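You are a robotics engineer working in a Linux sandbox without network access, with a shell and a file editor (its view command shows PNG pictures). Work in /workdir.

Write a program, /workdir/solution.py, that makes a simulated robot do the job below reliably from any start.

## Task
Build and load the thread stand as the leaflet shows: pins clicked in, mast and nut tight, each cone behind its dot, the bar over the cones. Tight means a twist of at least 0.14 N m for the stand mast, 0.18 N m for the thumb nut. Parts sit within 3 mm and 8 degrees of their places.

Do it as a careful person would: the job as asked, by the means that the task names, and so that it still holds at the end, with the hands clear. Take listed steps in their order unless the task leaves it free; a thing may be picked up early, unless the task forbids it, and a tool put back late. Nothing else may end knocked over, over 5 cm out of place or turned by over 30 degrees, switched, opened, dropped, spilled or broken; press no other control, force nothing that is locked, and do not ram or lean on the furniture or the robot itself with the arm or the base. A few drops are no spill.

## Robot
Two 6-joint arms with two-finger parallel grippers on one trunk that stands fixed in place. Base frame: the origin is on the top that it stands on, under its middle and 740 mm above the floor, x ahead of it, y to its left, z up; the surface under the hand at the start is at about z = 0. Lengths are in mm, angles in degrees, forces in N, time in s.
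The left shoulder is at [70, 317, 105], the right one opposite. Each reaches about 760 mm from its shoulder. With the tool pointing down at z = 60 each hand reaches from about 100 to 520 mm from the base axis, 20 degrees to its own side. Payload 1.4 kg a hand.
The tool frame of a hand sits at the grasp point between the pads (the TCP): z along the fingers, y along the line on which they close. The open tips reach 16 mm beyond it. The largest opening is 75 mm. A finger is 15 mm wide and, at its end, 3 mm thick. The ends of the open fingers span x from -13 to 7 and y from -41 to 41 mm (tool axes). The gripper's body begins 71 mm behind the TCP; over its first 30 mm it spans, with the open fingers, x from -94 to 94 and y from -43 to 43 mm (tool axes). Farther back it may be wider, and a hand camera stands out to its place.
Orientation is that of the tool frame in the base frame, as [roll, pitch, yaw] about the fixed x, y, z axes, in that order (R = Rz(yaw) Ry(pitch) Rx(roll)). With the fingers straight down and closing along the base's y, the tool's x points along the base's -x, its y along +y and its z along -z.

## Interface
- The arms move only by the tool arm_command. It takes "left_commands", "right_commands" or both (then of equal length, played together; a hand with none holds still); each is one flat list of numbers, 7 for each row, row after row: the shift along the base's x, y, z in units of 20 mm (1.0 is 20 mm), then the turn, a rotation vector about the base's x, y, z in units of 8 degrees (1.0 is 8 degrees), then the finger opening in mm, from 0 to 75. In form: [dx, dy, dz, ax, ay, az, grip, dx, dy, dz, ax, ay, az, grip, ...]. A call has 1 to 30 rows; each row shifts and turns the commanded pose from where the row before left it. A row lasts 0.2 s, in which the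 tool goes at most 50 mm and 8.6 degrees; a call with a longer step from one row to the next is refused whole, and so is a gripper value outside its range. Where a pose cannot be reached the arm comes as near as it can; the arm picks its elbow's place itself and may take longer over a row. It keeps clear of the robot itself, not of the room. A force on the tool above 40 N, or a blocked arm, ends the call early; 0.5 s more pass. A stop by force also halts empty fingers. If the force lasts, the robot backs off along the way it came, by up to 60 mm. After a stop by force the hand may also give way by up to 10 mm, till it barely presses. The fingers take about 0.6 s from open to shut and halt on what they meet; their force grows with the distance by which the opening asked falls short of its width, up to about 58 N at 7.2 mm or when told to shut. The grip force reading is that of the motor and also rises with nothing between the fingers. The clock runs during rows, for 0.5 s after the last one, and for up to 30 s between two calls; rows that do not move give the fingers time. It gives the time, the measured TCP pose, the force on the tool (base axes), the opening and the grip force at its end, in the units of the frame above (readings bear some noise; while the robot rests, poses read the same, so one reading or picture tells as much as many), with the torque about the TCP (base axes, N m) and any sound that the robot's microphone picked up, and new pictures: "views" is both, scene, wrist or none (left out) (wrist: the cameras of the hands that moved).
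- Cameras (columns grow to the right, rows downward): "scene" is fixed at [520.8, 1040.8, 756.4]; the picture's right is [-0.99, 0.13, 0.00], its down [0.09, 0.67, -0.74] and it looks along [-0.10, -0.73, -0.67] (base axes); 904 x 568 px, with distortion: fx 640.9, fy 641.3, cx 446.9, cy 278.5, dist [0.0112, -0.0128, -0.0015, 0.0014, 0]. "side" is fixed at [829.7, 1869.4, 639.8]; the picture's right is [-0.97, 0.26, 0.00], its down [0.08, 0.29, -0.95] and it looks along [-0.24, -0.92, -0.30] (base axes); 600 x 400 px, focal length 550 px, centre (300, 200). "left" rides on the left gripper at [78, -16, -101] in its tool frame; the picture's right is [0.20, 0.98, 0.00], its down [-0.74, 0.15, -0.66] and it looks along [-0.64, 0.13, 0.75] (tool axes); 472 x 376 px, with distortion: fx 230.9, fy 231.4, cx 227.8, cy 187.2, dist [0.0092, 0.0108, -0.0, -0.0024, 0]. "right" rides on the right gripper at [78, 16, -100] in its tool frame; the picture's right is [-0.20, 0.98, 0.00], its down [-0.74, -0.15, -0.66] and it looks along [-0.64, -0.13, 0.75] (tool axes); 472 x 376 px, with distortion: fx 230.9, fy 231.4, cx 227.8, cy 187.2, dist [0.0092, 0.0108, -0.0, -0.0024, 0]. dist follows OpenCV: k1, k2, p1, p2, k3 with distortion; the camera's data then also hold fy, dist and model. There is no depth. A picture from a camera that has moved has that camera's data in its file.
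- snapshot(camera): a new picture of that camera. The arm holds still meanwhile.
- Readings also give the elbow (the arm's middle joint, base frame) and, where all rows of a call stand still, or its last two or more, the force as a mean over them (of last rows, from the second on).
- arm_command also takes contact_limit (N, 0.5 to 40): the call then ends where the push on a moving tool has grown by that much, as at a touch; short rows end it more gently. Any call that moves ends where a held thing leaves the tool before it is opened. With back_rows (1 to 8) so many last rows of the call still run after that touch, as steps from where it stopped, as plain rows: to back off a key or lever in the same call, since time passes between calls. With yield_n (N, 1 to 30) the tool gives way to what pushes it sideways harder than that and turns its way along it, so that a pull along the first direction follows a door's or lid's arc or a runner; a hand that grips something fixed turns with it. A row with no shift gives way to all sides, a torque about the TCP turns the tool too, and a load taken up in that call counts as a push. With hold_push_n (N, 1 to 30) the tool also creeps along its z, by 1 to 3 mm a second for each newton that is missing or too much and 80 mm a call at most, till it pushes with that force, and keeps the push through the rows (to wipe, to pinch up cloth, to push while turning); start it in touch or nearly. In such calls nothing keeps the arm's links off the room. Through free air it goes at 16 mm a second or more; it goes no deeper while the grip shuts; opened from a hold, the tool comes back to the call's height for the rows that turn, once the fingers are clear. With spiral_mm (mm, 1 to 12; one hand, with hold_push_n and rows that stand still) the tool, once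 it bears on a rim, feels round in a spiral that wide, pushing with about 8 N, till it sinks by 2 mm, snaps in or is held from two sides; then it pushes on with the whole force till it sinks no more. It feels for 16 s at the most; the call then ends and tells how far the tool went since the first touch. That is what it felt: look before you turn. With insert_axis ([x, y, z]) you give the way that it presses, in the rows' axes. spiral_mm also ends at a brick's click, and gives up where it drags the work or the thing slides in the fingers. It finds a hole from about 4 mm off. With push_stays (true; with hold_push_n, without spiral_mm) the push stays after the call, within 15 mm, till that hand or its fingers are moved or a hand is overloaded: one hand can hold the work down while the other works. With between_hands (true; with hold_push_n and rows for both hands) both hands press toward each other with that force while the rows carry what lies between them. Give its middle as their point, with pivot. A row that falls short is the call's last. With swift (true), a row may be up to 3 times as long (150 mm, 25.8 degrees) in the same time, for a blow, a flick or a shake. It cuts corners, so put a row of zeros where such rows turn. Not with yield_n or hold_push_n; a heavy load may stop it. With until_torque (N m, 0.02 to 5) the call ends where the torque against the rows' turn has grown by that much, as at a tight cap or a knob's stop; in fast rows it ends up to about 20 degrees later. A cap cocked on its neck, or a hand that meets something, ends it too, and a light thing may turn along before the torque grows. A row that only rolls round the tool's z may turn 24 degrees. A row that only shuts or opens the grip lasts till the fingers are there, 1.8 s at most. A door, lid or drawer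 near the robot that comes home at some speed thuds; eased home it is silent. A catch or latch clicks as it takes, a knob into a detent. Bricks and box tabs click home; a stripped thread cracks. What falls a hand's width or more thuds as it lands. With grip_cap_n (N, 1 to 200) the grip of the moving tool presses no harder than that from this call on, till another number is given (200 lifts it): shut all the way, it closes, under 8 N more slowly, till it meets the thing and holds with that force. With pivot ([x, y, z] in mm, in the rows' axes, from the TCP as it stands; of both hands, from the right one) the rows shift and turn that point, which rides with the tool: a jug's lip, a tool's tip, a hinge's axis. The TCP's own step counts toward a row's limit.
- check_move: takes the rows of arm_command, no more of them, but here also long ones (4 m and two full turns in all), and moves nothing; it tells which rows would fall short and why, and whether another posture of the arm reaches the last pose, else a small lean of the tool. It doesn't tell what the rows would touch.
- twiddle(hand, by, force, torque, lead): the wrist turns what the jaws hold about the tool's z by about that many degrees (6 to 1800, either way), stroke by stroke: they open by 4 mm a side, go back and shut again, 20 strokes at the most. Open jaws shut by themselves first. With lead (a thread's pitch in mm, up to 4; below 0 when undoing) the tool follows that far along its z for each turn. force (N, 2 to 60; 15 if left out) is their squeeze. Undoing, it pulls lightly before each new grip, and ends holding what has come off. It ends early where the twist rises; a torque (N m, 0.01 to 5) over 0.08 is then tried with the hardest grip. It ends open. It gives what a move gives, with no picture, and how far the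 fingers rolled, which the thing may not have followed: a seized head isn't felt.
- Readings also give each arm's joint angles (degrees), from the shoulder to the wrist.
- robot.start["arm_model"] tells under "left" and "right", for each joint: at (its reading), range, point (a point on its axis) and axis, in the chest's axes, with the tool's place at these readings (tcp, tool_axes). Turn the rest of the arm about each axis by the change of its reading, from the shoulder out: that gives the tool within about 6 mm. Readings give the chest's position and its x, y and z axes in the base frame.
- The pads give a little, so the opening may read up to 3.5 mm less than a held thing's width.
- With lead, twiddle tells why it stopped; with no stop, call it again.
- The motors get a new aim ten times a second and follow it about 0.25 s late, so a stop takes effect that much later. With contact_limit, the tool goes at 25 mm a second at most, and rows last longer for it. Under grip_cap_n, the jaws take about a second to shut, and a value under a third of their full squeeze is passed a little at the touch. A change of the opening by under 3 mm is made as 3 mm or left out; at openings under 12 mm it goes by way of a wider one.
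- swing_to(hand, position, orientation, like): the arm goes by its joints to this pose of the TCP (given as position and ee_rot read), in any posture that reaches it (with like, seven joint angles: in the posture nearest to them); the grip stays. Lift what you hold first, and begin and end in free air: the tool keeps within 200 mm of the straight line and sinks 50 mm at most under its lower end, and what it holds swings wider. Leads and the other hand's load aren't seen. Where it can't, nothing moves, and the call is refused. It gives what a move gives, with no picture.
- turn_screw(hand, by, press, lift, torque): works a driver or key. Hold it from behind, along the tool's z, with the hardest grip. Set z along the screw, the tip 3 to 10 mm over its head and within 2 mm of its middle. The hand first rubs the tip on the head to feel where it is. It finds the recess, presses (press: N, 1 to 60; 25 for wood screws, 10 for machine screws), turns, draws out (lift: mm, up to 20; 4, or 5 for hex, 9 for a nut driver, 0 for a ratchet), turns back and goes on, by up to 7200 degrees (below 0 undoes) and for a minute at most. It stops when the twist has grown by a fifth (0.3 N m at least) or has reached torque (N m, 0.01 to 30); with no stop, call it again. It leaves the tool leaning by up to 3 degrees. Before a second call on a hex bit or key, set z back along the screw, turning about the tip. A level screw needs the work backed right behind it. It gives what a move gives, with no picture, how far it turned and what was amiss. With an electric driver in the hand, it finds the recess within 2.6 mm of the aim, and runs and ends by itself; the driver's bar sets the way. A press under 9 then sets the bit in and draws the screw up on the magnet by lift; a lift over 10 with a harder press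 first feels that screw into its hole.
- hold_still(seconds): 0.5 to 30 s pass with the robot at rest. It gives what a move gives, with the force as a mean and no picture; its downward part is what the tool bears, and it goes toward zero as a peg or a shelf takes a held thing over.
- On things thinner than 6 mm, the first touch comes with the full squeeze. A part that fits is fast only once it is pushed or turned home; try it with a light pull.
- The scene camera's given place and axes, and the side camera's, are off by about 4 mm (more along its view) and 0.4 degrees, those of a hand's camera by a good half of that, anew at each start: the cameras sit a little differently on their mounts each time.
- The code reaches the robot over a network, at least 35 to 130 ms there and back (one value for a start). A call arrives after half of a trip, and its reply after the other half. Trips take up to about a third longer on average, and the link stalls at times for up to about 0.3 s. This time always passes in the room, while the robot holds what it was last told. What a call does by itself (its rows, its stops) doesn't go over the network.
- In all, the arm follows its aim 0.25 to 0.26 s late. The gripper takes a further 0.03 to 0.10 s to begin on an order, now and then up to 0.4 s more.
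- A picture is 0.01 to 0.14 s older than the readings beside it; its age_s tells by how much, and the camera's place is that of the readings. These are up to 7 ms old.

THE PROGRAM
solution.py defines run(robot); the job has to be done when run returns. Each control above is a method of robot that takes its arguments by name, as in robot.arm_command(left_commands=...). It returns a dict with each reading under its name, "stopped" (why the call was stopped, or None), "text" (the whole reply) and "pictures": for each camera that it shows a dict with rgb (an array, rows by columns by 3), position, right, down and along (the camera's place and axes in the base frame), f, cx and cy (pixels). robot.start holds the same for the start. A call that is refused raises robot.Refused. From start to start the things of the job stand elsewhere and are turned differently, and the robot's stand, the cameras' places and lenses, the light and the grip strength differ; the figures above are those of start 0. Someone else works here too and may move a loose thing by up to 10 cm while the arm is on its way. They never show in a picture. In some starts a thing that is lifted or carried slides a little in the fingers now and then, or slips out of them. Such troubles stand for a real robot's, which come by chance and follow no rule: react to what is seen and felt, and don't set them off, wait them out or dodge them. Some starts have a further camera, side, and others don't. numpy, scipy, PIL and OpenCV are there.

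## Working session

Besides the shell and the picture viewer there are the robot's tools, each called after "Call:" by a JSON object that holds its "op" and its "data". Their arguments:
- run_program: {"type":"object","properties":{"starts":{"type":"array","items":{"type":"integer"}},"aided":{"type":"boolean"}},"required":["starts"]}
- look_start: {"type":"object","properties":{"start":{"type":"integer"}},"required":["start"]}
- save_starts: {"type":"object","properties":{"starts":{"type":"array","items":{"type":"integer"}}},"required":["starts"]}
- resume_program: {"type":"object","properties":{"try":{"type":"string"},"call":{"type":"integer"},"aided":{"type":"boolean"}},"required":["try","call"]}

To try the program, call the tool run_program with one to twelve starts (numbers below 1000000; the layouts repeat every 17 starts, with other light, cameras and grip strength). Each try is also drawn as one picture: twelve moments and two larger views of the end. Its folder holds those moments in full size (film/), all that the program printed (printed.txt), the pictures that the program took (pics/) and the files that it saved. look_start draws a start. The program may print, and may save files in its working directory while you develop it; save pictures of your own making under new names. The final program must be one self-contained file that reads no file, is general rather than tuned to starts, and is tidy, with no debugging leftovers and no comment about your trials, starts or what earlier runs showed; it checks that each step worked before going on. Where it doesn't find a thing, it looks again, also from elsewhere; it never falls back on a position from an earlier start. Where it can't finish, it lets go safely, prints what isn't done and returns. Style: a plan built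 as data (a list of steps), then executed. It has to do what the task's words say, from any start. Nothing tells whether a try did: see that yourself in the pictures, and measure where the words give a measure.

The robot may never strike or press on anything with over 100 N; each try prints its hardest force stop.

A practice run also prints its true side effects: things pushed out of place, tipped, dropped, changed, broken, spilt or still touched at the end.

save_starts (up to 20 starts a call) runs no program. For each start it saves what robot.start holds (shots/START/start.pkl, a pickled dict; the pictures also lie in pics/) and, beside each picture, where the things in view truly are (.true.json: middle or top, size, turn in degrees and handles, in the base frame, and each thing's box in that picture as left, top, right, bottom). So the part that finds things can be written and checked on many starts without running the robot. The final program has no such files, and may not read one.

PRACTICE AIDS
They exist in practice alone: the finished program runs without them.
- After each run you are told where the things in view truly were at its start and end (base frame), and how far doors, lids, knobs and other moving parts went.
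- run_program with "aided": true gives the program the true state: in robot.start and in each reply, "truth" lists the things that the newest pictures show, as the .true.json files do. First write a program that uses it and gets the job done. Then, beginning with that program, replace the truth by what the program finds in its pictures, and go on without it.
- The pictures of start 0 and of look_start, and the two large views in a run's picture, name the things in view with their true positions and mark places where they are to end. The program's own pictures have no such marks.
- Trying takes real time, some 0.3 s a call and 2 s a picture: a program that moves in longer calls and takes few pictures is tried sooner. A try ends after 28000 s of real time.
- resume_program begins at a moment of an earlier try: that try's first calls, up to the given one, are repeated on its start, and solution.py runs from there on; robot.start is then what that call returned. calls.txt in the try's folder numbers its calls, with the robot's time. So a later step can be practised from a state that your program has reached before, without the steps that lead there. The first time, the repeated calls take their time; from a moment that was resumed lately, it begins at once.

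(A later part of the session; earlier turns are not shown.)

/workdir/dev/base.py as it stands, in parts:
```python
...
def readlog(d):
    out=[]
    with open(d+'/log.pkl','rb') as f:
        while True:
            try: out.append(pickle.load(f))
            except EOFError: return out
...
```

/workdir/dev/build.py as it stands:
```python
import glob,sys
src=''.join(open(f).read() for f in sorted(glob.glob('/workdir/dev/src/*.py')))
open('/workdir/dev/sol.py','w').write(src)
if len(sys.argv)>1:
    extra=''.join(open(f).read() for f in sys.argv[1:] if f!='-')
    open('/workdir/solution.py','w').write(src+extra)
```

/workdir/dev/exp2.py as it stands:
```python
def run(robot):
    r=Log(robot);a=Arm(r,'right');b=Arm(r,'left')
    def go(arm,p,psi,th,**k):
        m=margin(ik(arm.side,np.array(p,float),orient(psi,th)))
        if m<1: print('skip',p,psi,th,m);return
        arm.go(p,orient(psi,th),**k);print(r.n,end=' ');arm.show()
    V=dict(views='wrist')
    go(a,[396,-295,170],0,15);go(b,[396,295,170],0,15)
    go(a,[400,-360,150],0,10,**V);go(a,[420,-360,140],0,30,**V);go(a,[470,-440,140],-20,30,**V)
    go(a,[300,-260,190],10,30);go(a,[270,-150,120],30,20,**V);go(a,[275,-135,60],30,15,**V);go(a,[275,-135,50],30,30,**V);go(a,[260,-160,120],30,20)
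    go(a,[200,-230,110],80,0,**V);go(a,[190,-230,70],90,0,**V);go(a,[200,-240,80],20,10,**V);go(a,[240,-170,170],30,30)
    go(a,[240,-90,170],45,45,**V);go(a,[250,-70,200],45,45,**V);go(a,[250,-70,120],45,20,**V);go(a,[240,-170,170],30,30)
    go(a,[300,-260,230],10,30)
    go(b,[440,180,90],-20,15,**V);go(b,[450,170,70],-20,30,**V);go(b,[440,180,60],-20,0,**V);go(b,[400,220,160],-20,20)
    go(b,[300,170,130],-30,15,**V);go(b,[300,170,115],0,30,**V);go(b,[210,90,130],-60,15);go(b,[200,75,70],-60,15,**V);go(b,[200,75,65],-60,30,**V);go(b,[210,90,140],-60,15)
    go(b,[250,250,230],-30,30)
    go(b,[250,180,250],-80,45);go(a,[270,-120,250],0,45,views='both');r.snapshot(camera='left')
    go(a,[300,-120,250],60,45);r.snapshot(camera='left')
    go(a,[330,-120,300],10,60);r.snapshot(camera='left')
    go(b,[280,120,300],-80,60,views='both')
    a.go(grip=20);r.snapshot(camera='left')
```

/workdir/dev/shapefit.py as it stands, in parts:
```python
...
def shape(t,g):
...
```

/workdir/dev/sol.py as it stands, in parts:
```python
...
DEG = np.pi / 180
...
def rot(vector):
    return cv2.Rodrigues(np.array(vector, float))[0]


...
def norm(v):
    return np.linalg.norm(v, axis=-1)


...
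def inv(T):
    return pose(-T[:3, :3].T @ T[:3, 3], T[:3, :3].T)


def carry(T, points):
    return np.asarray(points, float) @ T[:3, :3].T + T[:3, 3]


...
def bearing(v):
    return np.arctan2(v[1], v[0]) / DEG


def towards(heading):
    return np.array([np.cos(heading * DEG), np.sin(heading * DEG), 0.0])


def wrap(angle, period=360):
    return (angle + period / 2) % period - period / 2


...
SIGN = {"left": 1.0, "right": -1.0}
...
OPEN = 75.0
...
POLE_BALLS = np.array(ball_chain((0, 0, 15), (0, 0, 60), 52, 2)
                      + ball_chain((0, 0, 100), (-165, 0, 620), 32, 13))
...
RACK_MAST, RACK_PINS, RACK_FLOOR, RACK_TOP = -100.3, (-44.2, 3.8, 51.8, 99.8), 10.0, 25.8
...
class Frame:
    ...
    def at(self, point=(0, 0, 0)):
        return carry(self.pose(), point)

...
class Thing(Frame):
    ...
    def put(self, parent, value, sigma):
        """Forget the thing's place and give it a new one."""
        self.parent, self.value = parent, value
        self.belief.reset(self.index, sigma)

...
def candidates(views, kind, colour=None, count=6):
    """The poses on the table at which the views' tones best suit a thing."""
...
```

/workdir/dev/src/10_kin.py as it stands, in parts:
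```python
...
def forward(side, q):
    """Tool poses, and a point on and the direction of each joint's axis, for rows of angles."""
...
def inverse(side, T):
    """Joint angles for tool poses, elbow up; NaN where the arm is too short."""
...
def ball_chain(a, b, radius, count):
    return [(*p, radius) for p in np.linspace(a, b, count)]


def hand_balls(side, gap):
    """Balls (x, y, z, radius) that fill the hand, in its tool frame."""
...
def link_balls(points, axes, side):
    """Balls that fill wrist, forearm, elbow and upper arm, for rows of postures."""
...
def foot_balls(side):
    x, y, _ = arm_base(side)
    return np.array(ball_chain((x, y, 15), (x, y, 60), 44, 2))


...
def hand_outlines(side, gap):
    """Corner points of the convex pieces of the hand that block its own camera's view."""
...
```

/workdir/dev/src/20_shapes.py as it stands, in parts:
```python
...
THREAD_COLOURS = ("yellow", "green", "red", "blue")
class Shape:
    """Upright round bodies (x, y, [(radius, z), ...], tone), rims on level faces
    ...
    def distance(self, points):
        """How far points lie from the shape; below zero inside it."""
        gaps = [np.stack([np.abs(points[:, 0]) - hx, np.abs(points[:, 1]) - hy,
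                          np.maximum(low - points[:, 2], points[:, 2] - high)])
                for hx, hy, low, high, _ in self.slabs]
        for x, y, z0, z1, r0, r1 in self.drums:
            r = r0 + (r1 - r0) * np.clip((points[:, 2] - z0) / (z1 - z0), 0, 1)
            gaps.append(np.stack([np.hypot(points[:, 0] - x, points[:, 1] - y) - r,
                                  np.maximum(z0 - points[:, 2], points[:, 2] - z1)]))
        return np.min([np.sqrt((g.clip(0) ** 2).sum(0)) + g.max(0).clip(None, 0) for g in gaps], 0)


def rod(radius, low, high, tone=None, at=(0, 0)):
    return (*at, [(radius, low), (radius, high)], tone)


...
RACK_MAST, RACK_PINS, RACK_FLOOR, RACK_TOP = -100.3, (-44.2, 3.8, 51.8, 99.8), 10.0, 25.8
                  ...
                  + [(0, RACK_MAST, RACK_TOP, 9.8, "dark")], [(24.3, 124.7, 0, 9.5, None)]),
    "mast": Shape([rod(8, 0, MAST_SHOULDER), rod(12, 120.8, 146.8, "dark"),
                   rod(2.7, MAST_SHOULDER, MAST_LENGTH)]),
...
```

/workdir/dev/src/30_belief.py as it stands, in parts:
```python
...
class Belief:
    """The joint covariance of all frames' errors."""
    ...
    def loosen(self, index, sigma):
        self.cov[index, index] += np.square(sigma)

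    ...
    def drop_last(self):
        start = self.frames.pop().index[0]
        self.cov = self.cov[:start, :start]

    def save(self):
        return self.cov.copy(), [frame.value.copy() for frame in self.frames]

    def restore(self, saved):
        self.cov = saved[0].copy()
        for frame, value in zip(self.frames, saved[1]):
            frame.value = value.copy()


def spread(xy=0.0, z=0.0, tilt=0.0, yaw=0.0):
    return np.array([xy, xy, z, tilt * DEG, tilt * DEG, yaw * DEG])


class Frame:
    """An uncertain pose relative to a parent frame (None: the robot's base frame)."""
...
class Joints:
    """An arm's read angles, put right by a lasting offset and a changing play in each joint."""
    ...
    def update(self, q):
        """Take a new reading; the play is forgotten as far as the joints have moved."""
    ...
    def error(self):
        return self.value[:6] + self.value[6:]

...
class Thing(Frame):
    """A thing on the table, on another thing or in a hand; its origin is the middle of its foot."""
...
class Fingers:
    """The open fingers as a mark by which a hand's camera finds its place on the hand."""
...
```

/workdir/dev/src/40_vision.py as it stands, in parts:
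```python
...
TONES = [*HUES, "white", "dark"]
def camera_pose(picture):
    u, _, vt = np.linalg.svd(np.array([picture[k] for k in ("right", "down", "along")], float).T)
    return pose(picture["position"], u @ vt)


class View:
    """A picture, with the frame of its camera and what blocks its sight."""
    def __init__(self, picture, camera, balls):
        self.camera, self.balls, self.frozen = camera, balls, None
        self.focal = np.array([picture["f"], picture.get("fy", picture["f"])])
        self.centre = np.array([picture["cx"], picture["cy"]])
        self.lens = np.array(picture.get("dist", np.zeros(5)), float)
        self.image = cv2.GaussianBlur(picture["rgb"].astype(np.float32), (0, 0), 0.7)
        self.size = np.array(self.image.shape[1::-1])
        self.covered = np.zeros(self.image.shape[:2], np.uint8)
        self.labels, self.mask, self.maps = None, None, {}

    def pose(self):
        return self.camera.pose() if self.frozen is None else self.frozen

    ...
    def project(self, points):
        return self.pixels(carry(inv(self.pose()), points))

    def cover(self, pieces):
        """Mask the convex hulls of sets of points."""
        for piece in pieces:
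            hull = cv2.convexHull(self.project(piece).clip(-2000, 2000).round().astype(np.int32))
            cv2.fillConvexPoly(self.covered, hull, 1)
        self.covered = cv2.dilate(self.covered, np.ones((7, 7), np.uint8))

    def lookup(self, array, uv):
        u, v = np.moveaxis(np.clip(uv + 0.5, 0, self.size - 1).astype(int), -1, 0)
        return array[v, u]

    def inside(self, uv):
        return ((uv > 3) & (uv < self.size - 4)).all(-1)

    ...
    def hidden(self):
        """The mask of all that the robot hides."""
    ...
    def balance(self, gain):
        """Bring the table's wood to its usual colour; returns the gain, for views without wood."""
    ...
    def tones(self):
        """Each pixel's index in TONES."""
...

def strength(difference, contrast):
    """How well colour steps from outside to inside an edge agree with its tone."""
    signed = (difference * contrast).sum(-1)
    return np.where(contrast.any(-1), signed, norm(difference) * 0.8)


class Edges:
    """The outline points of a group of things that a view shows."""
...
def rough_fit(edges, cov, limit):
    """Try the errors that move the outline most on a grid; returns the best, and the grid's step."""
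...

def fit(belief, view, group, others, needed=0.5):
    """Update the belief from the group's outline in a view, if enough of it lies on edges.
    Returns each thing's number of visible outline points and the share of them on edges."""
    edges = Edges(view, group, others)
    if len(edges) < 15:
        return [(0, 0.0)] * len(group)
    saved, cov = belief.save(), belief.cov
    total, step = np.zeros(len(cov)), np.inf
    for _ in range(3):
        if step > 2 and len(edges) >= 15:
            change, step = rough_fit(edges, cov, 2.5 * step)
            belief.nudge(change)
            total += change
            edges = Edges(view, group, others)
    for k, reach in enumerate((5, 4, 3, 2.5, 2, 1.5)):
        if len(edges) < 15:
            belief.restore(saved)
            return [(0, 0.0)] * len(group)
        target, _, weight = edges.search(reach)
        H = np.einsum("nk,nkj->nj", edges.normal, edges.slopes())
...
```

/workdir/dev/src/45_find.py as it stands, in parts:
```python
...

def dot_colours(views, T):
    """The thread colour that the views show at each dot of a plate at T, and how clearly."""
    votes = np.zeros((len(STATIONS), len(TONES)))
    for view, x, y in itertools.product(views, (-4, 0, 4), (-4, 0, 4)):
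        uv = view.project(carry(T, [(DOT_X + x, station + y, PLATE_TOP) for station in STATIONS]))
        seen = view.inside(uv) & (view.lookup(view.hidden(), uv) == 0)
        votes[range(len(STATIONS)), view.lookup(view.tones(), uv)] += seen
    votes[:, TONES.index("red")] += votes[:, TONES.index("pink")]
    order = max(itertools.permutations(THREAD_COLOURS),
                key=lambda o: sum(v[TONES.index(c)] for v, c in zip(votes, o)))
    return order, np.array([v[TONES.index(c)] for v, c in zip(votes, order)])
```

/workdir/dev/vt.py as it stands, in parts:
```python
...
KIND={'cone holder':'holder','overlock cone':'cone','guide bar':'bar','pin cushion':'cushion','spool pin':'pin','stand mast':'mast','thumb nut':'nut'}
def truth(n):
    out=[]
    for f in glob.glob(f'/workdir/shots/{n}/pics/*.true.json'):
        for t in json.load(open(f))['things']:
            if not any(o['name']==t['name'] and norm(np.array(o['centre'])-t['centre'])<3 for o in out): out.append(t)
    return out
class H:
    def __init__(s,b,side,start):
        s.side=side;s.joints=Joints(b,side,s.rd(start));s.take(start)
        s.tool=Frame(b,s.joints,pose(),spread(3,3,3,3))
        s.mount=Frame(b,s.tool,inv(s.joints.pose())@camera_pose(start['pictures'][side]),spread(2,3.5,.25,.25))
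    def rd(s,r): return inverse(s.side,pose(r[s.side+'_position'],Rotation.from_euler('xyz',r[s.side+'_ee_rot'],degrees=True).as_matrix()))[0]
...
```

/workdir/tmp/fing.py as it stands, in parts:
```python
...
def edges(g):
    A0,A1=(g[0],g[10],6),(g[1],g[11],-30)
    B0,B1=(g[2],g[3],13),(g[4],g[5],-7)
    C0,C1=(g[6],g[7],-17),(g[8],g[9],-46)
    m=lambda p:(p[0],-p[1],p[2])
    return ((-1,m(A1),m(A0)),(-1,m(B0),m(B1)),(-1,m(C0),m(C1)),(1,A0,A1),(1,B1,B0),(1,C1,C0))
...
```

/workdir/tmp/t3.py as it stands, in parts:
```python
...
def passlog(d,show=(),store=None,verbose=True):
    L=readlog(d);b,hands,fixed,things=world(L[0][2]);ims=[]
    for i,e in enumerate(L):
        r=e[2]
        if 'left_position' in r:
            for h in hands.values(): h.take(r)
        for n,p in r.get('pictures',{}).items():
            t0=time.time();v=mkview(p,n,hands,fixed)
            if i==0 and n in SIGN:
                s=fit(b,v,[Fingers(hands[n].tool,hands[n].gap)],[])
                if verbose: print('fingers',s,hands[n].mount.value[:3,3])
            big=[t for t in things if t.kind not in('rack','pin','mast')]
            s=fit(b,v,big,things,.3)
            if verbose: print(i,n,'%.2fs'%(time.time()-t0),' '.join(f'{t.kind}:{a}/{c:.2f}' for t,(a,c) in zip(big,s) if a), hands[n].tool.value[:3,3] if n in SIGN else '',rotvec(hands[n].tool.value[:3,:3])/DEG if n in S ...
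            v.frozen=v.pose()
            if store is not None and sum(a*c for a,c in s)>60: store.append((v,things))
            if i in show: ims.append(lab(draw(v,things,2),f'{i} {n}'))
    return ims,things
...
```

```bash
cd /workdir && grep -l 'stand base' shots/*/pics/*.true.json; for f in $(grep -l 'stand base' shots/*/pics/*.true.json | head -1); do python3 -c "
import json,sys
for t in json.load(open('$f'))['things']: print(t)"; done; grep -L 'thumb nut' shots/*/pics/000_scene.true.json; python3 - <<'EOF'
import sys;sys.path.insert(0,'/workdir/dev')
from base import *
L=readlog('runs/004_start1');print(L[13][2]['text'][600:]);r=L[13][2];print(r['right_position'],L[12][3],L[13][3],len(L[13][1]['right_commands'])//7)
EOF
```

```text
shots/12/pics/000_left.true.json
shots/12/pics/000_right.true.json
shots/12/pics/000_scene.true.json
shots/12/pics/000_side.true.json
{'name': 'cone holder', 'centre': [69.0, 91.0, 20.0], 'size': [56.0, 53.0, 40.0], 'yaw': 38.0, 'tilt': 0, 'foot_top_z': [0.0, 40.0]}
{'name': 'overlock cone', 'centre': [481.0, -337.0, 54.0], 'size': [56.0, 56.0, 108.0], 'yaw': -123.0, 'tilt': 0, 'foot_top_z': [0.0, 108.0]}
{'name': 'cone holder', 'centre': [356.0, 317.0, 20.0], 'size': [56.0, 53.0, 40.0], 'yaw': 63.0, 'tilt': 0, 'foot_top_z': [0.0, 40.0], 'box': [233, 7, 303, 87]}
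{'name': 'overlock cone', 'centre': [327.0, -326.0, 54.0], 'size': [56.0, 56.0, 108.0], 'yaw': -97.0, 'tilt': 0, 'foot_top_z': [0.0, 108.0]}
{'name': 'cone holder', 'centre': [437.0, 181.0, 20.0], 'size': [56.0, 53.0, 40.0], 'yaw': 75.0, 'tilt': 0, 'foot_top_z': [0.0, 40.0], 'box': [75, 78, 139, 140]}
{'name': 'overlock cone', 'centre': [467.0, -457.0, 54.0], 'size': [56.0, 56.0, 108.0], 'yaw': -82.0, 'tilt': 0, 'foot_top_z': [0.0, 108.0]}
{'name': 'cone holder', 'centre': [572.0, 247.0, 20.0], 'size': [56.0, 53.0, 40.0], 'yaw': -132.0, 'tilt': 0, 'foot_top_z': [0.0, 40.0], 'box': [153, 194, 191, 237]}
{'name': 'overlock cone', 'centre': [359.0, -431.0, 54.0], 'size': [56.0, 56.0, 108.0], 'yaw': 77.0, 'tilt': 0, 'foot_top_z': [0.0, 108.0]}
{'name': 'guide bar', 'centre': [163.0, -243.0, 5.0], 'size': [300.0, 22.0, 10.0], 'yaw': -85.0, 'tilt': 0, 'foot_top_z': [0.0, 10.0]}
{'name': 'pin cushion', 'centre': [209.0, 233.0, 17.0], 'size': [38.0, 38.0, 33.0], 'yaw': 67.0, 'tilt': 0, 'foot_top_z': [0.0, 33.0]}
{'name': 'spool pin', 'centre': [294.0, 137.0, 51.0], 'size': [12.0, 12.0, 82.0], 'yaw': -89.0, 'tilt': 0, 'foot_top_z': [10.0, 92.0]}
{'name': 'spool pin', 'centre': [296.0, 89.0, 51.0], 'size': [12.0, 12.0, 82.0], 'yaw': -89.0, 'tilt': 0, 'foot_top_z': [10.0, 92.0]}
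{'name': 'spool pin', 'centre': [297.0, 41.0, 51.0], 'size': [12.0, 12.0, 82.0], 'yaw': -89.0, 'tilt': 0, 'foot_top_z': [10.0, 92.0]}
{'name': 'spool pin', 'centre': [298.0, -7.0, 51.0], 'size': [12.0, 12.0, 82.0], 'yaw': -89.0, 'tilt': 0, 'foot_top_z': [10.0, 92.0]}
{'name': 'stand mast', 'centre': [299.0, -63.0, 103.0], 'size': [25.0, 25.0, 185.0], 'yaw': -89.0, 'tilt': 0, 'foot_top_z': [10.0, 195.0]}
{'name': 'stand base', 'centre': [420.0, -100.0, 21.0], 'size': [350.0, 125.0, 42.0], 'yaw': -90.0, 'tilt': 0, 'foot_top_z': [0.0, 42.0], 'box': [-23, 76, 4, 133]}
shots/12/pics/000_scene.true.json
ed as far as the arm can: row 9 (row 9: the arm would meet the robot's body; short by 1.0 mm and 6.0 degrees)
right joints allow a turn about the tool's z of: [0.0, -90.0]
chest position: [0.0, -0.0, 105.0]
chest axes: [[1.0, 0.0, 0.0], [0.0, 1.0, 0.0], [0.0, 0.0, 1.0]]
[193.9, -238.9, 75.5] ('right', array([ 190., -230.,   70.]), array([[-0., -1.,  0.],
       [-1.,  0.,  0.],
       [ 0.,  0., -1.]])) ('right', array([ 200., -240.,   80.]), array([[-0.93, -0.34,  0.16],
       [-0.34,  0.94,  0.06],
       [-0.17,  0.  , -0.98]])) 12
```

```bash
cd /workdir && python3 - <<'EOF'
s=open('dev/src/20_shapes.py').read()
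s=s.replace('''    "mast": Shape(''','''    "easel": Shape(slabs=[(60, 208, 0, 115, None)]),
    "leaflet": Shape(slabs=[(150, 208, -3, 0, "white")]),
    "mast": Shape(''')
s=s.replace('''def rod(radius''','''    def balls(self):
        """Balls (x, y, z, radius) along the shape's surface."""
        balls = []
        for x, y, z0, z1, r0, r1 in self.drums:
            size = min(r0, r1, 8, (z1 - z0) / 2)
            for t in np.linspace(0, 1, 1 + int((z1 - z0) / 12)):
                ring = r0 + t * (r1 - r0) - size
                centre = (x, y, z0 + size + t * (z1 - z0 - 2 * size))
                balls += [(*centre + ring * towards(a), size)
                          for a in range(0, 360, 45 if ring > 5 else 120 if ring > 1 else 360)]
        for hx, hy, low, high, _ in self.slabs:
            r = (high - low) / 2
            for x in (r - hx, hx - r):
                balls += ball_chain((x, r - hy, low + r), (x, hy - r, low + r), r, int(hy / 7))
        return np.array(balls)


def rod(radius''').replace("for g in gaps], 0)\n\n\n    def balls","for g in gaps], 0)\n\n    def balls")
open('dev/src/20_shapes.py','w').write(s)
EOF
cat > dev/src/50_world.py <<'EOF'
# ---------------------------------------------------------------- the robot and its surroundings

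ON_TABLE = {"xy": 4.0, "z": 0.1, "tilt": 0.05}
LOOSE = [("holder", None)] * 4 + [("cone", c) for c in THREAD_COLOURS] \
    + [("bar", None), ("nut", None), ("cushion", None)]
LEAFLET_ON_EASEL = pose((-55, 0, 130), rot((0, -60 * DEG, 0)))


class Arm:
    """An arm's read joint angles (q), those it was told (aim), and where its tool truly is."""

    def __init__(self, belief, side, start):
        self.side, self.held, self.grip = side, None, OPEN
        self.joints = Joints(belief, side, self.angles_in(start))
        self.tool = Frame(belief, self.joints, pose(), spread(3, 3, 3, 3))
        mount = inv(self.joints.pose()) @ camera_pose(start["pictures"][side])
        self.camera = Frame(belief, self.tool, mount, spread(2, 3.5, 0.25, 0.25))
        self.read(start)
        self.aim = self.q.copy()
        self.lag = np.outer([-1, 1], [0.3, 0.6, 0.7, 0.6, 0.45, 0.45])

    def angles_in(self, reply):
        R = Rotation.from_euler("xyz", reply[f"{self.side}_ee_rot"], degrees=True).as_matrix()
        q = inverse(self.side, pose(reply[f"{self.side}_position"], R))[0]
        coarse = np.delete(reply[f"{self.side}_joint angles"], 2)
        return q if np.abs(q - coarse).max() < 1.5 else coarse

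    def read(self, reply):
        self.q, self.gap = self.angles_in(reply), reply[f"{self.side}_finger_gap"]
        self.force = np.array(reply[f"{self.side}_force"])
        self.torque = np.array(reply[f"{self.side}_torque"])
        self.joints.update(self.q)

    def angles_for(self, T):
        """The readings at which the tool truly is at these poses."""
        return inverse(self.side, T @ inv(self.tool.value)) - self.joints.error()

    def tool_at(self, q):
        return forward(self.side, q + self.joints.error())[0] @ self.tool.value

    def balls_at(self, q, hand):
        """The given balls of the hand followed by those of the links, for rows of readings."""
        T, points, axes = forward(self.side, q + self.joints.error())
        T = T @ self.tool.value
        centres = hand[:, :3] @ T[:, :3, :3].transpose(0, 2, 1) + T[:, None, :3, 3]
        radii = np.broadcast_to(hand[:, 3:], (len(T), len(hand), 1))
        return np.concatenate([np.dstack([centres, radii]), link_balls(points, axes, self.side)], 1)

    def balls(self):
        return np.vstack([self.balls_at(self.q, hand_balls(self.side, self.gap))[0],
                          foot_balls(self.side)])


class World:
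    """Keeps track of the robot and the things from readings and pictures."""

    def __init__(self, robot):
        self.robot, self.belief, start = robot, Belief(), robot.start
        self.arms = {side: Arm(self.belief, side, start) for side in SIGN}
        self.fixed = {name: Frame(self.belief, None, camera_pose(picture), spread(4, 6, 0.4, 0.4))
                      for name, picture in start["pictures"].items() if name not in SIGN}
        self.gains = {name: np.ones(3) for name in start["pictures"]}
        self.things, self.plate, self.rack, self.dots = [], None, None, None
        for side, arm in self.arms.items():
            view = self.view(side, start["pictures"][side])
            fit(self.belief, view, [Fingers(arm.tool, arm.gap)], [])

    def call(self, control, **arguments):
        reply = getattr(self.robot, control)(**arguments)
        if "left_position" in reply:
            for arm in self.arms.values():
                arm.read(reply)
        return reply

    def other(self, arm):
        return self.arms["left" if arm.side == "right" else "right"]

    def all(self, kind, colour=None):
        return [t for t in self.things if t.kind == kind and t.colour == colour]

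    def add(self, kind, parent, value, sigma, colour=None):
        self.things.append(Thing(self.belief, kind, parent, value, sigma, colour))
        return self.things[-1]

    def view(self, name, picture):
        arm = self.arms.get(name)
        balls = np.vstack([POLE_BALLS] + [a.balls() for a in self.arms.values() if a is not arm])
        view = View(picture, arm.camera if arm else self.fixed[name], balls)
        if arm:
            view.cover([carry(arm.tool.pose(), piece) for piece in hand_outlines(name, arm.gap)])
        self.gains[name] = view.balance(self.gains[name])
        return view

    def look(self, name, picture=None):
        """Take a picture and learn from it; view.support tells how well each thing fitted."""
        picture = picture or self.call("snapshot", camera=name)["pictures"][name]
        view = self.view(name, picture)
        for thing in self.things:
            if thing.parent is None:
                self.belief.loosen(thing.index, spread(0.1, yaw=0.03))
        self.match(view, [t for t in self.things if t.kind != "easel"], 0.4)
        view.frozen = view.pose()
        return view

    def match(self, view, group, needed):
        support = fit(self.belief, view, group, self.things, needed) if group else []
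        view.support.update(zip(group, support))
        return support

    def trial(self, views, group, needed=0.55):
        """Fit a group to views; returns its number of visible outline points and the share of
        them that lie on edges, both counted over the views that show it best."""
        ranked = sorted(views, key=lambda view: -len(Edges(view, group, self.things)))[:3]
        for view in ranked:
            self.match(view, group, needed)
        support = [s for view in ranked for s in Edges(view, group, self.things).support()]
        count = sum(n for n, _ in support)
        return count, sum(n * share for n, share in support) / max(count, 1)

    def best_of(self, views, group, poses, sigma, needed=0.62, enough=0.85):
        """Move the first of a group to that one of the poses from which the group fits best."""
        best, kept, saved = needed, None, self.belief.save()
        for T in poses:
            group[0].put(None, T, sigma)
            count, share = self.trial(views, group)
            if count >= 25 and share > best:
                best, kept = share, self.belief.save()
            self.belief.restore(saved)
            if best > enough:
                break
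        if kept:
            self.belief.restore(kept)
        return kept is not None

    def vacant(self, T, thing):
        """Whether a thing could stand at T without cutting into others or the robot's feet."""
        point = carry(T, [(0, 0, 4)])
        feet = np.vstack([POLE_BALLS[:1], *(foot_balls(side)[:1] for side in SIGN)])
        return (norm(feet[:, :2] - point[:, :2]) > 60).all() and all(
            other.shape.distance(carry(inv(other.pose()), point))[0] > 8
            for other in self.things if other is not thing and other.parent is not thing)

    def locate(self, views, thing):
        """Look for a thing all over the table; it keeps its old place if it is not found."""
        if thing.kind == "rack":
            group = [thing] + [t for t in self.things if t.parent is thing]
            return self.best_of(views, group, self.rack_poses(views, group),
                                spread(yaw=2, **ON_TABLE), 0.5, 0.65)
        poses = [T for T in candidates(views, thing.kind, thing.colour, 9) if self.vacant(T, thing)]
        if thing.kind == "plate":
            group = [thing] + [t for t in self.things if t.parent is thing]
            poses = [T @ pose(yaw=yaw) for T in poses[:2] for yaw in (0, 180)]
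            return self.best_of(views, group, poses, spread(6, 0.1, 0.02, 2), 0.65, 1)
        return self.best_of(views, [thing], poses[:4],
                            spread(yaw=2 * (thing.kind == "bar"), **ON_TABLE))

    def rack_poses(self, views, group):
        """Round each likely collar of the mast, the turn of the rack that suits the views best."""
        rack, old, found = group[0], group[0].value, []
        for T in candidates(views, "mast", count=4):
            poses = [T @ pose(yaw=yaw) @ pose((0, -RACK_MAST, 0)) for yaw in range(0, 360, 3)]
            rack.value = poses[0]
            merit = np.zeros(len(poses))
            for k, rack.value in enumerate(poses):
                for view in views:
                    merit[k] += rack_merit(view, rack.value)
            found.append((merit.max(), poses[merit.argmax()]))
        rack.value = old
        return [T for _, T in sorted(found, key=lambda pair: -pair[0])]

    def discover(self, views, kind, colour=None, riders=()):
        """Add a thing, with those that ride on it, if the views show one."""
        count = len(self.things)
        thing = self.add(kind, None, pose((0, 0, -500)), spread(), colour)
        for rider, value, sigma in riders:
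            self.add(rider, thing, value, sigma)
        if self.locate(views, thing):
            return thing
        while len(self.things) > count:
            self.things.pop()
            self.belief.drop_last()
        return None


EOF
cat > tmp/t10.py <<'EOF'
import sys;sys.path.insert(0,'/workdir/dev')
from vt import *
class R: pass
ims=[]
for n in range(0,35):
    r=R();r.start=pickle.load(open(f'shots/{n}/start.pkl','rb'));t0=time.time();w=World(r)
    V=[w.view(c,r.start['pictures'][c]) for c in w.fixed]
    pl=w.discover(V,'plate');t1=time.time()
    ea=w.add('easel',None,pl.pose()@pose((250,-55,0)),spread(25,0,0,4));lf=w.add('leaflet',ea,LEAFLET_ON_EASEL,spread(1,1,.5,.1))
    s=w.trial(V,[lf],.45)
    L=inv(pl.pose())@ea.pose()
    out=f'{n} {n%17} plate {pl.at()[:2].round()} {bearing(pl.pose()[:3,0]):.1f} leaf {L[:2,3].round()} {bearing(L[:3,0]):.1f} {s[0]} {s[1]:.2f} |'
    TR=truth(n);t2=time.time()
    for k,c in LOOSE:
        t=w.discover(V,k,c)
        if t is None: out+=f' no-{k}';continue
        d=min([norm(t.at()[:2]-o['centre'][:2]) for o in TR if KIND.get(o['name'])==k]+[999])
        out+=f' {d:.0f}' if d<20 else f' WRONG-{k}{t.at().round()}'
    print(out,'%.1f %.1f %.1f'%(t1-t0,t2-t1,time.time()-t2))
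EOF
sed -i 's/self.labels, self.mask, self.maps = None, None, {}/self.labels, self.mask, self.maps, self.support = None, None, {}, {}/' dev/src/40_vision.py
python3 dev/build.py; export OMP_NUM_THREADS=1; time python3 tmp/t10.py
```

```text
0 0 plate [436. 200.] -44.8 leaf [253. -12.] -4.3 292 1.00 | 4 3 6 6 6 9 9 12 10 9 7 1.3 0.1 1.3
1 1 plate [430. -87.] 0.3 leaf [251. -71.] 7.1 201 0.76 | 8 15 WRONG-holder[628. 254.   0.] WRONG-holder[464. 181.   0.] no-cone WRONG-cone[ 344. -325.   -0.] no-cone WRONG-cone[ 346. -423.   -0.] 19 no-nut 16 1.3 0.1 2.0
2 2 plate [ 419. -153.] -0.1 leaf [235. -53.] -1.9 172 0.94 | 2 3 3 6 3 8 8 7 8 6 4 1.1 0.1 1.8
3 3 plate [416. -46.] 0.2 leaf [232. -18.] 2.0 173 0.89 | 7 6 7 7 9 9 8 8 7 no-nut no-cushion 0.9 0.1 1.7
4 4 plate [ 415. -100.] 0.1 leaf [278.  -1.] 2.4 241 0.95 | 5 4 4 8 3 1 1 1 no-bar 2 4 1.0 0.2 1.6
5 5 plate [ 424. -100.] -0.1 leaf [276. -19.] -2.6 226 0.47 | 5 5 5 5 no-cone 4 4 3 2 4 5 1.0 0.1 1.3
6 6 plate [417.  13.] 0.1 leaf [271.  26.] -3.1 211 0.99 | 10 12 12 13 no-cone 14 16 14 14 no-nut 10 0.9 0.1 1.3
7 7 plate [ 424. -102.] 0.2 leaf [267. -80.] 5.3 215 0.97 | 6 5 6 no-holder 2 3 no-cone 3 5 4 5 1.0 0.1 1.6
8 8 plate [425.  14.] -0.1 leaf [ 224. -109.] 0.1 229 0.94 | 10 9 10 12 11 10 11 11 10 9 7 0.9 0.1 1.4
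9 9 plate [ 418. -142.] -0.1 leaf [243. -38.] -7.6 231 0.90 | 12 11 13 no-holder 6 4 5 4 4 5 19 1.2 0.2 1.7
10 10 plate [ 433. -135.] 0.8 leaf [233. -10.] -3.3 218 0.92 | 14 14 14 15 17 17 no-cone 17 14 14 no-cushion 1.2 0.1 1.6
11 11 plate [ 413. -190.] 0.1 leaf [251. -32.] 4.2 203 0.99 | 13 13 14 14 12 19 13 19 17 16 no-cushion 1.2 0.1 1.9
12 12 plate [438. -96.] -0.7 leaf [279. -29.] -2.8 213 0.85 | 19 15 16 17 6 9 7 9 12 no-nut 17 1.0 0.1 2.0
13 13 plate [ 420. -105.] 0.0 leaf [249. -39.] 7.3 248 0.93 | 4 2 2 no-holder 4 6 no-cone 5 no-bar 4 4 1.5 0.1 1.5
14 14 plate [ 417. -197.] -0.0 leaf [ 255. -117.] -2.8 342 0.92 | 4 4 5 5 3 3 2 1 no-bar 3 4 1.5 0.2 1.5
15 15 plate [ 418. -101.] -0.2 leaf [ 234. -118.] 2.3 245 0.94 | 3 3 3 4 6 8 8 7 6 6 5 1.0 0.1 1.3
16 16 plate [421. -97.] -0.1 leaf [265.  -5.] -3.9 244 0.86 | 3 4 3 5 5 2 3 6 4 4 4 1.0 0.1 1.3
17 0 plate [438. 197.] -44.9 leaf [254. -12.] -4.2 318 1.00 | 1 1 2 2 4 7 9 10 8 6 4 1.4 0.1 1.7
18 1 plate [ 416. -103.] -0.2 leaf [246. -72.] 7.2 227 0.96 | 4 6 3 4 6 7 10 9 7 6 6 0.9 0.1 1.3
19 2 plate [ 429. -156.] 0.1 leaf [236. -56.] -2.1 161 0.93 | 9 7 5 5 4 6 5 4 5 4 no-cushion 1.1 0.1 1.8
20 3 plate [422. -49.] 0.2 leaf [234. -16.] 1.6 211 0.92 | 3 4 5 5 no-cone 5 1 2 no-bar 3 4 1.3 0.1 1.5
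21 4 plate [ 424. -103.] 0.0 leaf [281.   1.] 3.0 254 0.90 | 4 4 3 2 1 1 2 3 3 1 1 1.1 0.1 1.3
22 5 plate [426. -99.] 0.2 leaf [273. -38.] -3.3 199 0.44 | 7 6 8 7 11 10 10 9 9 8 7 1.1 0.1 1.6
23 6 plate [419.  10.] -0.0 leaf [272.  27.] -2.9 240 1.00 | 5 4 8 9 11 no-cone 11 10 9 9 8 1.2 0.1 1.7
24 7 plate [415. -96.] 0.2 leaf [267. -79.] 5.3 238 0.98 | 5 12 9 no-holder 12 12 11 14 12 11 9 1.2 0.1 1.9
25 8 plate [419.  14.] 0.0 leaf [ 226. -113.] -0.4 202 0.89 | 13 14 no-holder no-holder 14 14 13 13 13 12 13 0.9 0.1 1.4
26 9 plate [ 423. -148.] 0.2 leaf [242. -47.] -8.0 180 0.94 | 3 2 4 no-holder 5 6 no-cone 8 6 5 2 1.0 0.1 1.7
27 10 plate [ 426. -132.] 0.9 leaf [229.  -7.] -3.1 257 0.93 | 14 12 13 15 15 16 no-cone 17 16 15 no-cushion 1.1 0.1 1.5
28 11 plate [ 412. -201.] -0.0 leaf [250. -31.] 4.3 228 0.95 | no-holder no-holder no-holder no-holder 9 11 no-cone no-cone no-bar 9 WRONG-cushion[380. 194.  -0.] 1.2 0.1 2.0
29 12 plate [ 408. -101.] 0.2 leaf [272. -29.] -2.7 196 0.96 | 9 13 11 12 10 10 9 9 8 no-nut 10 0.9 0.1 1.4
30 13 plate [424. -96.] 0.2 leaf [250. -40.] 7.2 226 0.90 | 8 7 6 no-holder 8 9 10 9 no-bar 7 6 1.3 0.1 1.4
31 14 plate [ 425. -189.] 0.5 leaf [ 254. -120.] -2.7 194 0.98 | 8 6 14 no-holder 12 11 12 11 9 8 6 1.2 0.1 1.9
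32 15 plate [422. -97.] 0.3 leaf [ 233. -118.] 2.1 249 0.90 | 3 3 4 5 5 4 6 5 5 5 4 0.9 0.1 1.3
33 16 plate [ 416. -103.] -0.0 leaf [262. -10.] -3.6 234 0.93 | 3 2 4 3 7 8 10 10 8 7 5 0.9 0.1 1.4
34 0 plate [437. 195.] -44.9 leaf [253. -12.] -4.3 312 1.00 | 5 4 4 3 1 1 1 1 2 2 4 1.3 0.1 1.6
real	1m37.907s
user	1m36.612s
sys	0m1.166s
```

```bash
cd /workdir && python3 - <<'EOF'
s=open('dev/src/40_vision.py').read()
s=s.replace("def fit(belief, view, group, others, needed=0.5):","def fit(belief, view, group, others, needed=0.5, leeway=1000.0):")
s=s.replace('''    Returns each thing's number''','''    The outline is sought within leeway mm. Returns each thing's number''').replace("of visible outline points and the share of them on edges.\"\"\"\n    edges","of visible outline points and\n    the share of them on edges.\"\"\"\n    edges")
s=s.replace("    total, step = np.zeros(len(cov)), np.inf\n    for _ in range(3):\n        if step > 2 and len(edges) >= 15:\n            change, step = rough_fit(edges, cov, 2.5 * step)",
"    total, step = np.zeros(len(cov)), np.inf\n    limit = leeway * view.focal[0] / np.median(norm(edges.points() - view.pose()[:3, 3]))\n    for _ in range(3):\n        if step > 2 and len(edges) >= 15:\n            change, step = rough_fit(edges, cov, min(limit, 2.5 * step))")
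open('dev/src/40_vision.py','w').write(s)
s=open('dev/src/50_world.py').read()
s=s.replace('ON_TABLE = {"xy": 4.0, "z": 0.1, "tilt": 0.05}\n','')
s=s.replace('''        self.fixed = {name: Frame(self.belief, None, camera_pose(picture), spread(4, 6, 0.4, 0.4))
                      for name, picture in start["pictures"].items() if name not in SIGN}
''','''        self.scene = Frame(self.belief, None, camera_pose(start["pictures"]["scene"]),
                           spread(4, 7, 0.4, 0.4))
''').replace("self.fixed[name]","self.scene")
s=s.replace("def match(self, view, group, needed):\n        support = fit(self.belief, view, group, self.things, needed) if","def match(self, view, group, needed, leeway=1000.0):\n        support = fit(self.belief, view, group, self.things, needed, leeway) if")
s=s.replace("def trial(self, views, group, needed=0.55):","def trial(self, views, group, needed=0.55, leeway=10.0):").replace("            self.match(view, group, needed)\n        support = [s","            self.match(view, group, needed, leeway)\n        support = [s")
s=s.replace("def best_of(self, views, group, poses, sigma, needed=0.62, enough=0.85):","def best_of(self, views, group, poses, needed=0.62, enough=0.85):")
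s=s.replace("group[0].put(None, T, sigma)",'group[0].put(None, T, spread(40, 0.1, 0.03, 4 * bool(group[0].shape.slabs)))')
s=s.replace("""self.rack_poses(views, group),
                                spread(yaw=2, **ON_TABLE), 0.5, 0.65)""","self.rack_poses(views, group), 0.5, 0.65)").replace("poses, spread(6, 0.1, 0.02, 2), 0.65, 1)","poses, 0.65, 1)")
s=s.replace("""poses[:4],
                            spread(yaw=2 * (thing.kind == "bar"), **ON_TABLE))""","poses[:4])")
a=s.index("    def rack_poses(");b=s.index("    def discover(")
s=s[:a]+s[b:]
s=s.replace("self.rack_poses(views, group)","rack_candidates(views)")
open('dev/src/50_world.py','w').write(s)
s=open('dev/src/45_find.py').read()
s=s.replace("def dot_colours(",'''def rack_candidates(views):
    """For each likely collar of the mast, the turn of the rack that suits the views' edges best."""
    across = np.linspace(-110, 110, 12)
    marks = [(x, y, z) for x in (-24.3, 24.3) for y in across for z in (0, 9.5)]
    marks += [(x, y, z) for x in (-5, 5) for y in RACK_PINS for z in (18, 26, 50, 65, 80, 90)]
    found = []
    for T in candidates(views, "mast", count=4):
        poses = [T @ pose(yaw=yaw) @ pose((0, -RACK_MAST, 0)) for yaw in range(0, 360, 2)]
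        points, merit = np.array([carry(P, marks) for P in poses]), 0
        for view in views:
            uv = view.project(points)
            seen = view.inside(uv) & (view.lookup(view.hidden(), uv) == 0)
            merit += (view.lookup(view.wood_edges(), uv) * seen).sum(1) / (seen.sum(1) + 20)
        peaks = np.flatnonzero((merit > np.roll(merit, 1)) & (merit >= np.roll(merit, -1)))
        found += [(merit[k], poses[k]) for k in peaks]
    return [T for _, T in sorted(found, key=lambda pair: -pair[0])[:6]]


def dot_colours(''')
open('dev/src/45_find.py','w').write(s)
s=open('dev/src/40_vision.py').read()
s=s.replace('''

def strength(''','''
    def wood_edges(self):
        """How much of an edge there is at each pixel, away from the coloured and white things."""
        if "edges" not in self.maps:
            level = np.log(self.image.mean(2) + 8)
            slope = np.hypot(cv2.Sobel(level, -1, 1, 0), cv2.Sobel(level, -1, 0, 1))
            gaudy = ~np.isin(self.tones(), [TONES.index(t) for t in ("wood", "grey", "dark")])
            gaudy = cv2.morphologyEx(gaudy.astype(np.uint8), cv2.MORPH_OPEN, np.ones((4, 4)))
            slope[cv2.dilate(gaudy, np.ones((7, 7))) > 0] = 0.1
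            self.maps["edges"] = cv2.GaussianBlur(slope.clip(0, 0.5), (0, 0), 1)
        return self.maps["edges"]


def strength(''')
open('dev/src/40_vision.py','w').write(s)
s=open('dev/src/50_world.py').read()
s=s.replace("LEAFLET_ON_EASEL =",'''IN_RACK = [("mast", pose((0, RACK_MAST, RACK_FLOOR)), spread(0.6, 0.1, 0.7))] \\
    + [("pin", pose((0, y, RACK_FLOOR)), spread(0.5, 0.1, 1)) for y in RACK_PINS]
LEAFLET_ON_EASEL =''')
open('dev/src/50_world.py','w').write(s)
s=open('tmp/t10.py').read()
s=s.replace("for c in w.fixed]","for c in ['scene']]").replace("w.trial(V,[lf],.45)","w.trial(V,[lf],.45,100)")
s=s.replace("    print(out,","""    t=w.discover(V,'rack',riders=IN_RACK)
    if t is None: out+=' no-rack'
    else:
        m=[o for o in TR if o['name']=='stand mast'][0]
        out+=f" rack {norm(w.all('mast')[0].at()[:2]-m['centre'][:2]):.0f} {wrap(bearing(t.pose()[:3,0])-90-m['yaw']):.0f} {w.trial(V,[x for x in w.things if x is t or x.parent is t])[1]:.2f}"
    print(out,""")
open('tmp/t10.py','w').write(s)
EOF
python3 dev/build.py; export OMP_NUM_THREADS=1; time python3 tmp/t10.py
```

```text
0 0 plate [435. 199.] -44.9 leaf [254. -13.] -4.3 192 1.00 | 3 2 4 4 4 4 3 4 4 5 5 rack 4 0 0.84 1.0 0.1 1.3
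1 1 plate [ 429. -103.] 0.1 leaf [251. -71.] 7.2 150 0.89 | 8 8 7 no-holder 7 7 no-cone 7 6 7 6 no-rack 1.3 0.1 1.6
2 2 plate [ 419. -151.] 0.0 leaf [235. -53.] -1.9 128 0.92 | 1 1 no-holder no-holder 1 1 2 2 2 2 1 no-rack 0.7 0.1 1.7
3 3 plate [421. -51.] -0.1 leaf [238. -24.] 1.5 93 1.00 | 3 2 3 3 no-cone 0 no-cone 1 0 no-nut no-cushion rack 0 -0 0.84 0.6 0.0 1.3
4 4 plate [ 410. -105.] 0.3 leaf [278.  -1.] 2.6 216 0.95 | no-holder no-holder no-holder no-holder 9 8 6 6 8 9 no-cushion no-rack 0.7 0.2 1.5
5 5 plate [ 424. -104.] -0.4 leaf [276. -19.] -2.6 150 0.53 | 4 7 7 7 6 4 5 3 no-bar no-nut 5 no-rack 0.7 0.1 1.9
6 6 plate [416.   2.] -0.0 leaf [275.  29.] -2.8 109 1.00 | no-holder no-holder no-holder no-holder no-cone 5 7 6 no-bar no-nut no-cushion rack 5 0 0.85 0.7 0.1 1.4
7 7 plate [423. -97.] 0.3 leaf [269. -82.] 5.2 128 0.99 | 3 3 no-holder no-holder 5 5 no-cone 6 5 5 3 no-rack 0.7 0.1 2.1
8 8 plate [423.  13.] 0.4 leaf [ 227. -114.] -0.4 135 0.95 | 10 11 no-holder no-holder 14 13 no-cone 15 12 11 no-cushion no-rack 0.7 0.1 1.8
9 9 plate [ 411. -151.] 0.1 leaf [243. -37.] -7.5 183 0.99 | no-holder no-holder no-holder no-holder 7 7 6 6 7 8 no-cushion rack 9 0 0.93 1.2 0.1 1.4
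10 10 plate [ 426. -149.] 0.3 leaf [233. -11.] -3.2 162 0.91 | 6 6 4 no-holder 7 7 no-cone 7 7 6 no-cushion rack 6 0 0.86 0.9 0.1 1.3
11 11 plate [ 409. -205.] -0.1 leaf [251. -32.] 4.4 134 1.00 | 11 10 11 12 12 13 13 13 12 11 no-cushion no-rack 0.7 0.1 1.6
12 12 plate [421. -97.] -0.6 leaf [276. -30.] -2.9 164 0.88 | 6 8 7 no-holder 3 2 4 3 1 no-nut 1 rack 1 -0 0.85 0.9 0.1 1.4
13 13 plate [ 416. -107.] 0.0 leaf [249. -39.] 7.2 175 0.99 | 7 8 no-holder no-holder 7 7 no-cone 8 7 8 9 rack 8 0 0.80 0.9 0.1 1.3
14 14 plate [ 418. -197.] -0.1 leaf [ 255. -116.] -2.9 216 0.99 | no-holder no-holder no-holder no-holder 2 2 2 2 no-bar 1 1 no-rack 0.7 0.2 1.8
15 15 plate [409. -91.] -0.1 leaf [ 236. -116.] 2.5 127 0.87 | 15 17 13 no-holder 15 14 15 14 no-bar no-nut 14 no-rack 0.8 0.1 2.0
16 16 plate [416. -96.] 0.0 leaf [268.  -3.] -3.7 131 0.79 | 5 6 8 6 5 4 3 4 4 5 no-cushion no-rack 0.7 0.1 1.9
17 0 plate [432. 197.] -45.2 leaf [254. -12.] -4.1 194 1.00 | 6 6 5 5 7 6 6 6 WRONG-bar[ 380. -168.    0.] 6 4 no-rack 0.9 0.1 1.9
18 1 plate [413. -98.] 0.0 leaf [248. -70.] 7.0 120 1.00 | 7 7 7 8 8 7 8 7 WRONG-bar[632.  96.   0.] WRONG-nut[315.  47.   0.] 8 no-rack 0.6 0.1 1.7
19 2 plate [ 426. -141.] 0.3 leaf [235. -56.] -2.0 116 0.95 | 10 10 9 no-holder 11 12 no-cone 12 no-bar 11 no-cushion rack 10 0 0.82 0.6 0.1 1.3
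20 3 plate [428. -52.] -0.3 leaf [236. -13.] 1.8 140 0.94 | 11 10 9 no-holder no-cone no-cone 5 4 no-bar 7 9 no-rack 0.7 0.1 1.7
21 4 plate [ 420. -109.] 0.1 leaf [281.   1.] 3.1 143 0.98 | 10 9 11 no-holder 8 8 7 7 9 WRONG-nut[364.  94.   0.] no-cushion no-rack 0.7 0.1 1.6
22 5 plate [424. -99.] 0.3 leaf [273. -37.] -3.2 132 0.49 | 2 4 1 3 6 5 6 6 5 3 3 rack 3 0 0.83 0.7 0.1 1.4
23 6 plate [418.  -7.] -0.0 leaf [276.  29.] -2.6 112 1.00 | 9 8 7 8 no-cone no-cone 6 6 6 7 8 no-rack 0.7 0.1 1.7
24 7 plate [414. -96.] -0.1 leaf [269. -79.] 5.2 138 1.00 | 5 no-holder no-holder no-holder 8 9 9 10 9 9 8 rack 618 -159 0.59 0.7 0.1 1.8
25 8 plate [421.  20.] 0.2 leaf [ 226. -113.] -0.5 127 0.98 | 17 17 no-holder no-holder WRONG-cone[ 452. -224.   -0.] WRONG-cone[ 344. -213.   -0.] no-cone WRONG-cone[ 346. -338.   -0.] 19 18 no-cushion no-rack 0.7 0.1 1.7
26 9 plate [ 428. -141.] 0.4 leaf [243. -48.] -8.0 123 0.94 | 9 8 7 no-holder 14 13 no-cone 14 12 10 no-cushion rack 9 1 0.85 0.7 0.1 1.4
27 10 plate [ 424. -149.] 0.5 leaf [229.  -7.] -3.1 203 0.98 | 3 3 2 1 6 5 no-cone 6 5 5 no-cushion rack 4 0 0.89 1.0 0.1 1.2
28 11 plate [ 410. -199.] 0.1 leaf [250. -31.] 4.3 186 1.00 | 9 10 11 no-holder 10 10 11 11 10 10 no-cushion no-rack 0.9 0.1 1.6
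29 12 plate [ 408. -110.] -0.1 leaf [273. -26.] -2.1 136 0.98 | 18 17 19 no-holder 15 14 16 14 15 no-nut 17 no-rack 0.6 0.1 1.8
30 13 plate [423. -96.] 0.3 leaf [250. -40.] 7.2 174 0.97 | 5 no-holder no-holder no-holder 6 5 no-cone 6 6 5 3 no-rack 1.0 0.1 1.8
31 14 plate [ 422. -192.] 0.6 leaf [ 255. -121.] -2.7 150 1.00 | 5 no-holder no-holder no-holder 10 9 11 11 8 8 5 rack 7 0 0.87 1.1 0.1 1.4
32 15 plate [ 420. -100.] 0.2 leaf [ 236. -116.] 2.4 151 0.94 | 2 3 2 no-holder 2 2 2 2 no-bar 2 5 no-rack 0.7 0.1 1.9
33 16 plate [ 413. -108.] -0.2 leaf [263. -10.] -3.3 129 0.95 | 11 8 12 9 11 10 11 10 WRONG-bar[663. 147.  -0.] no-nut no-cushion no-rack 0.7 0.1 1.9
34 0 plate [435. 196.] -44.8 leaf [253. -12.] -4.2 210 1.00 | 6 5 4 4 3 3 3 3 WRONG-bar[ 367. -168.    0.] 4 4 rack 5 2 0.70 1.3 0.1 1.3
real	1m28.130s
user	1m27.138s
sys	0m0.903s
```

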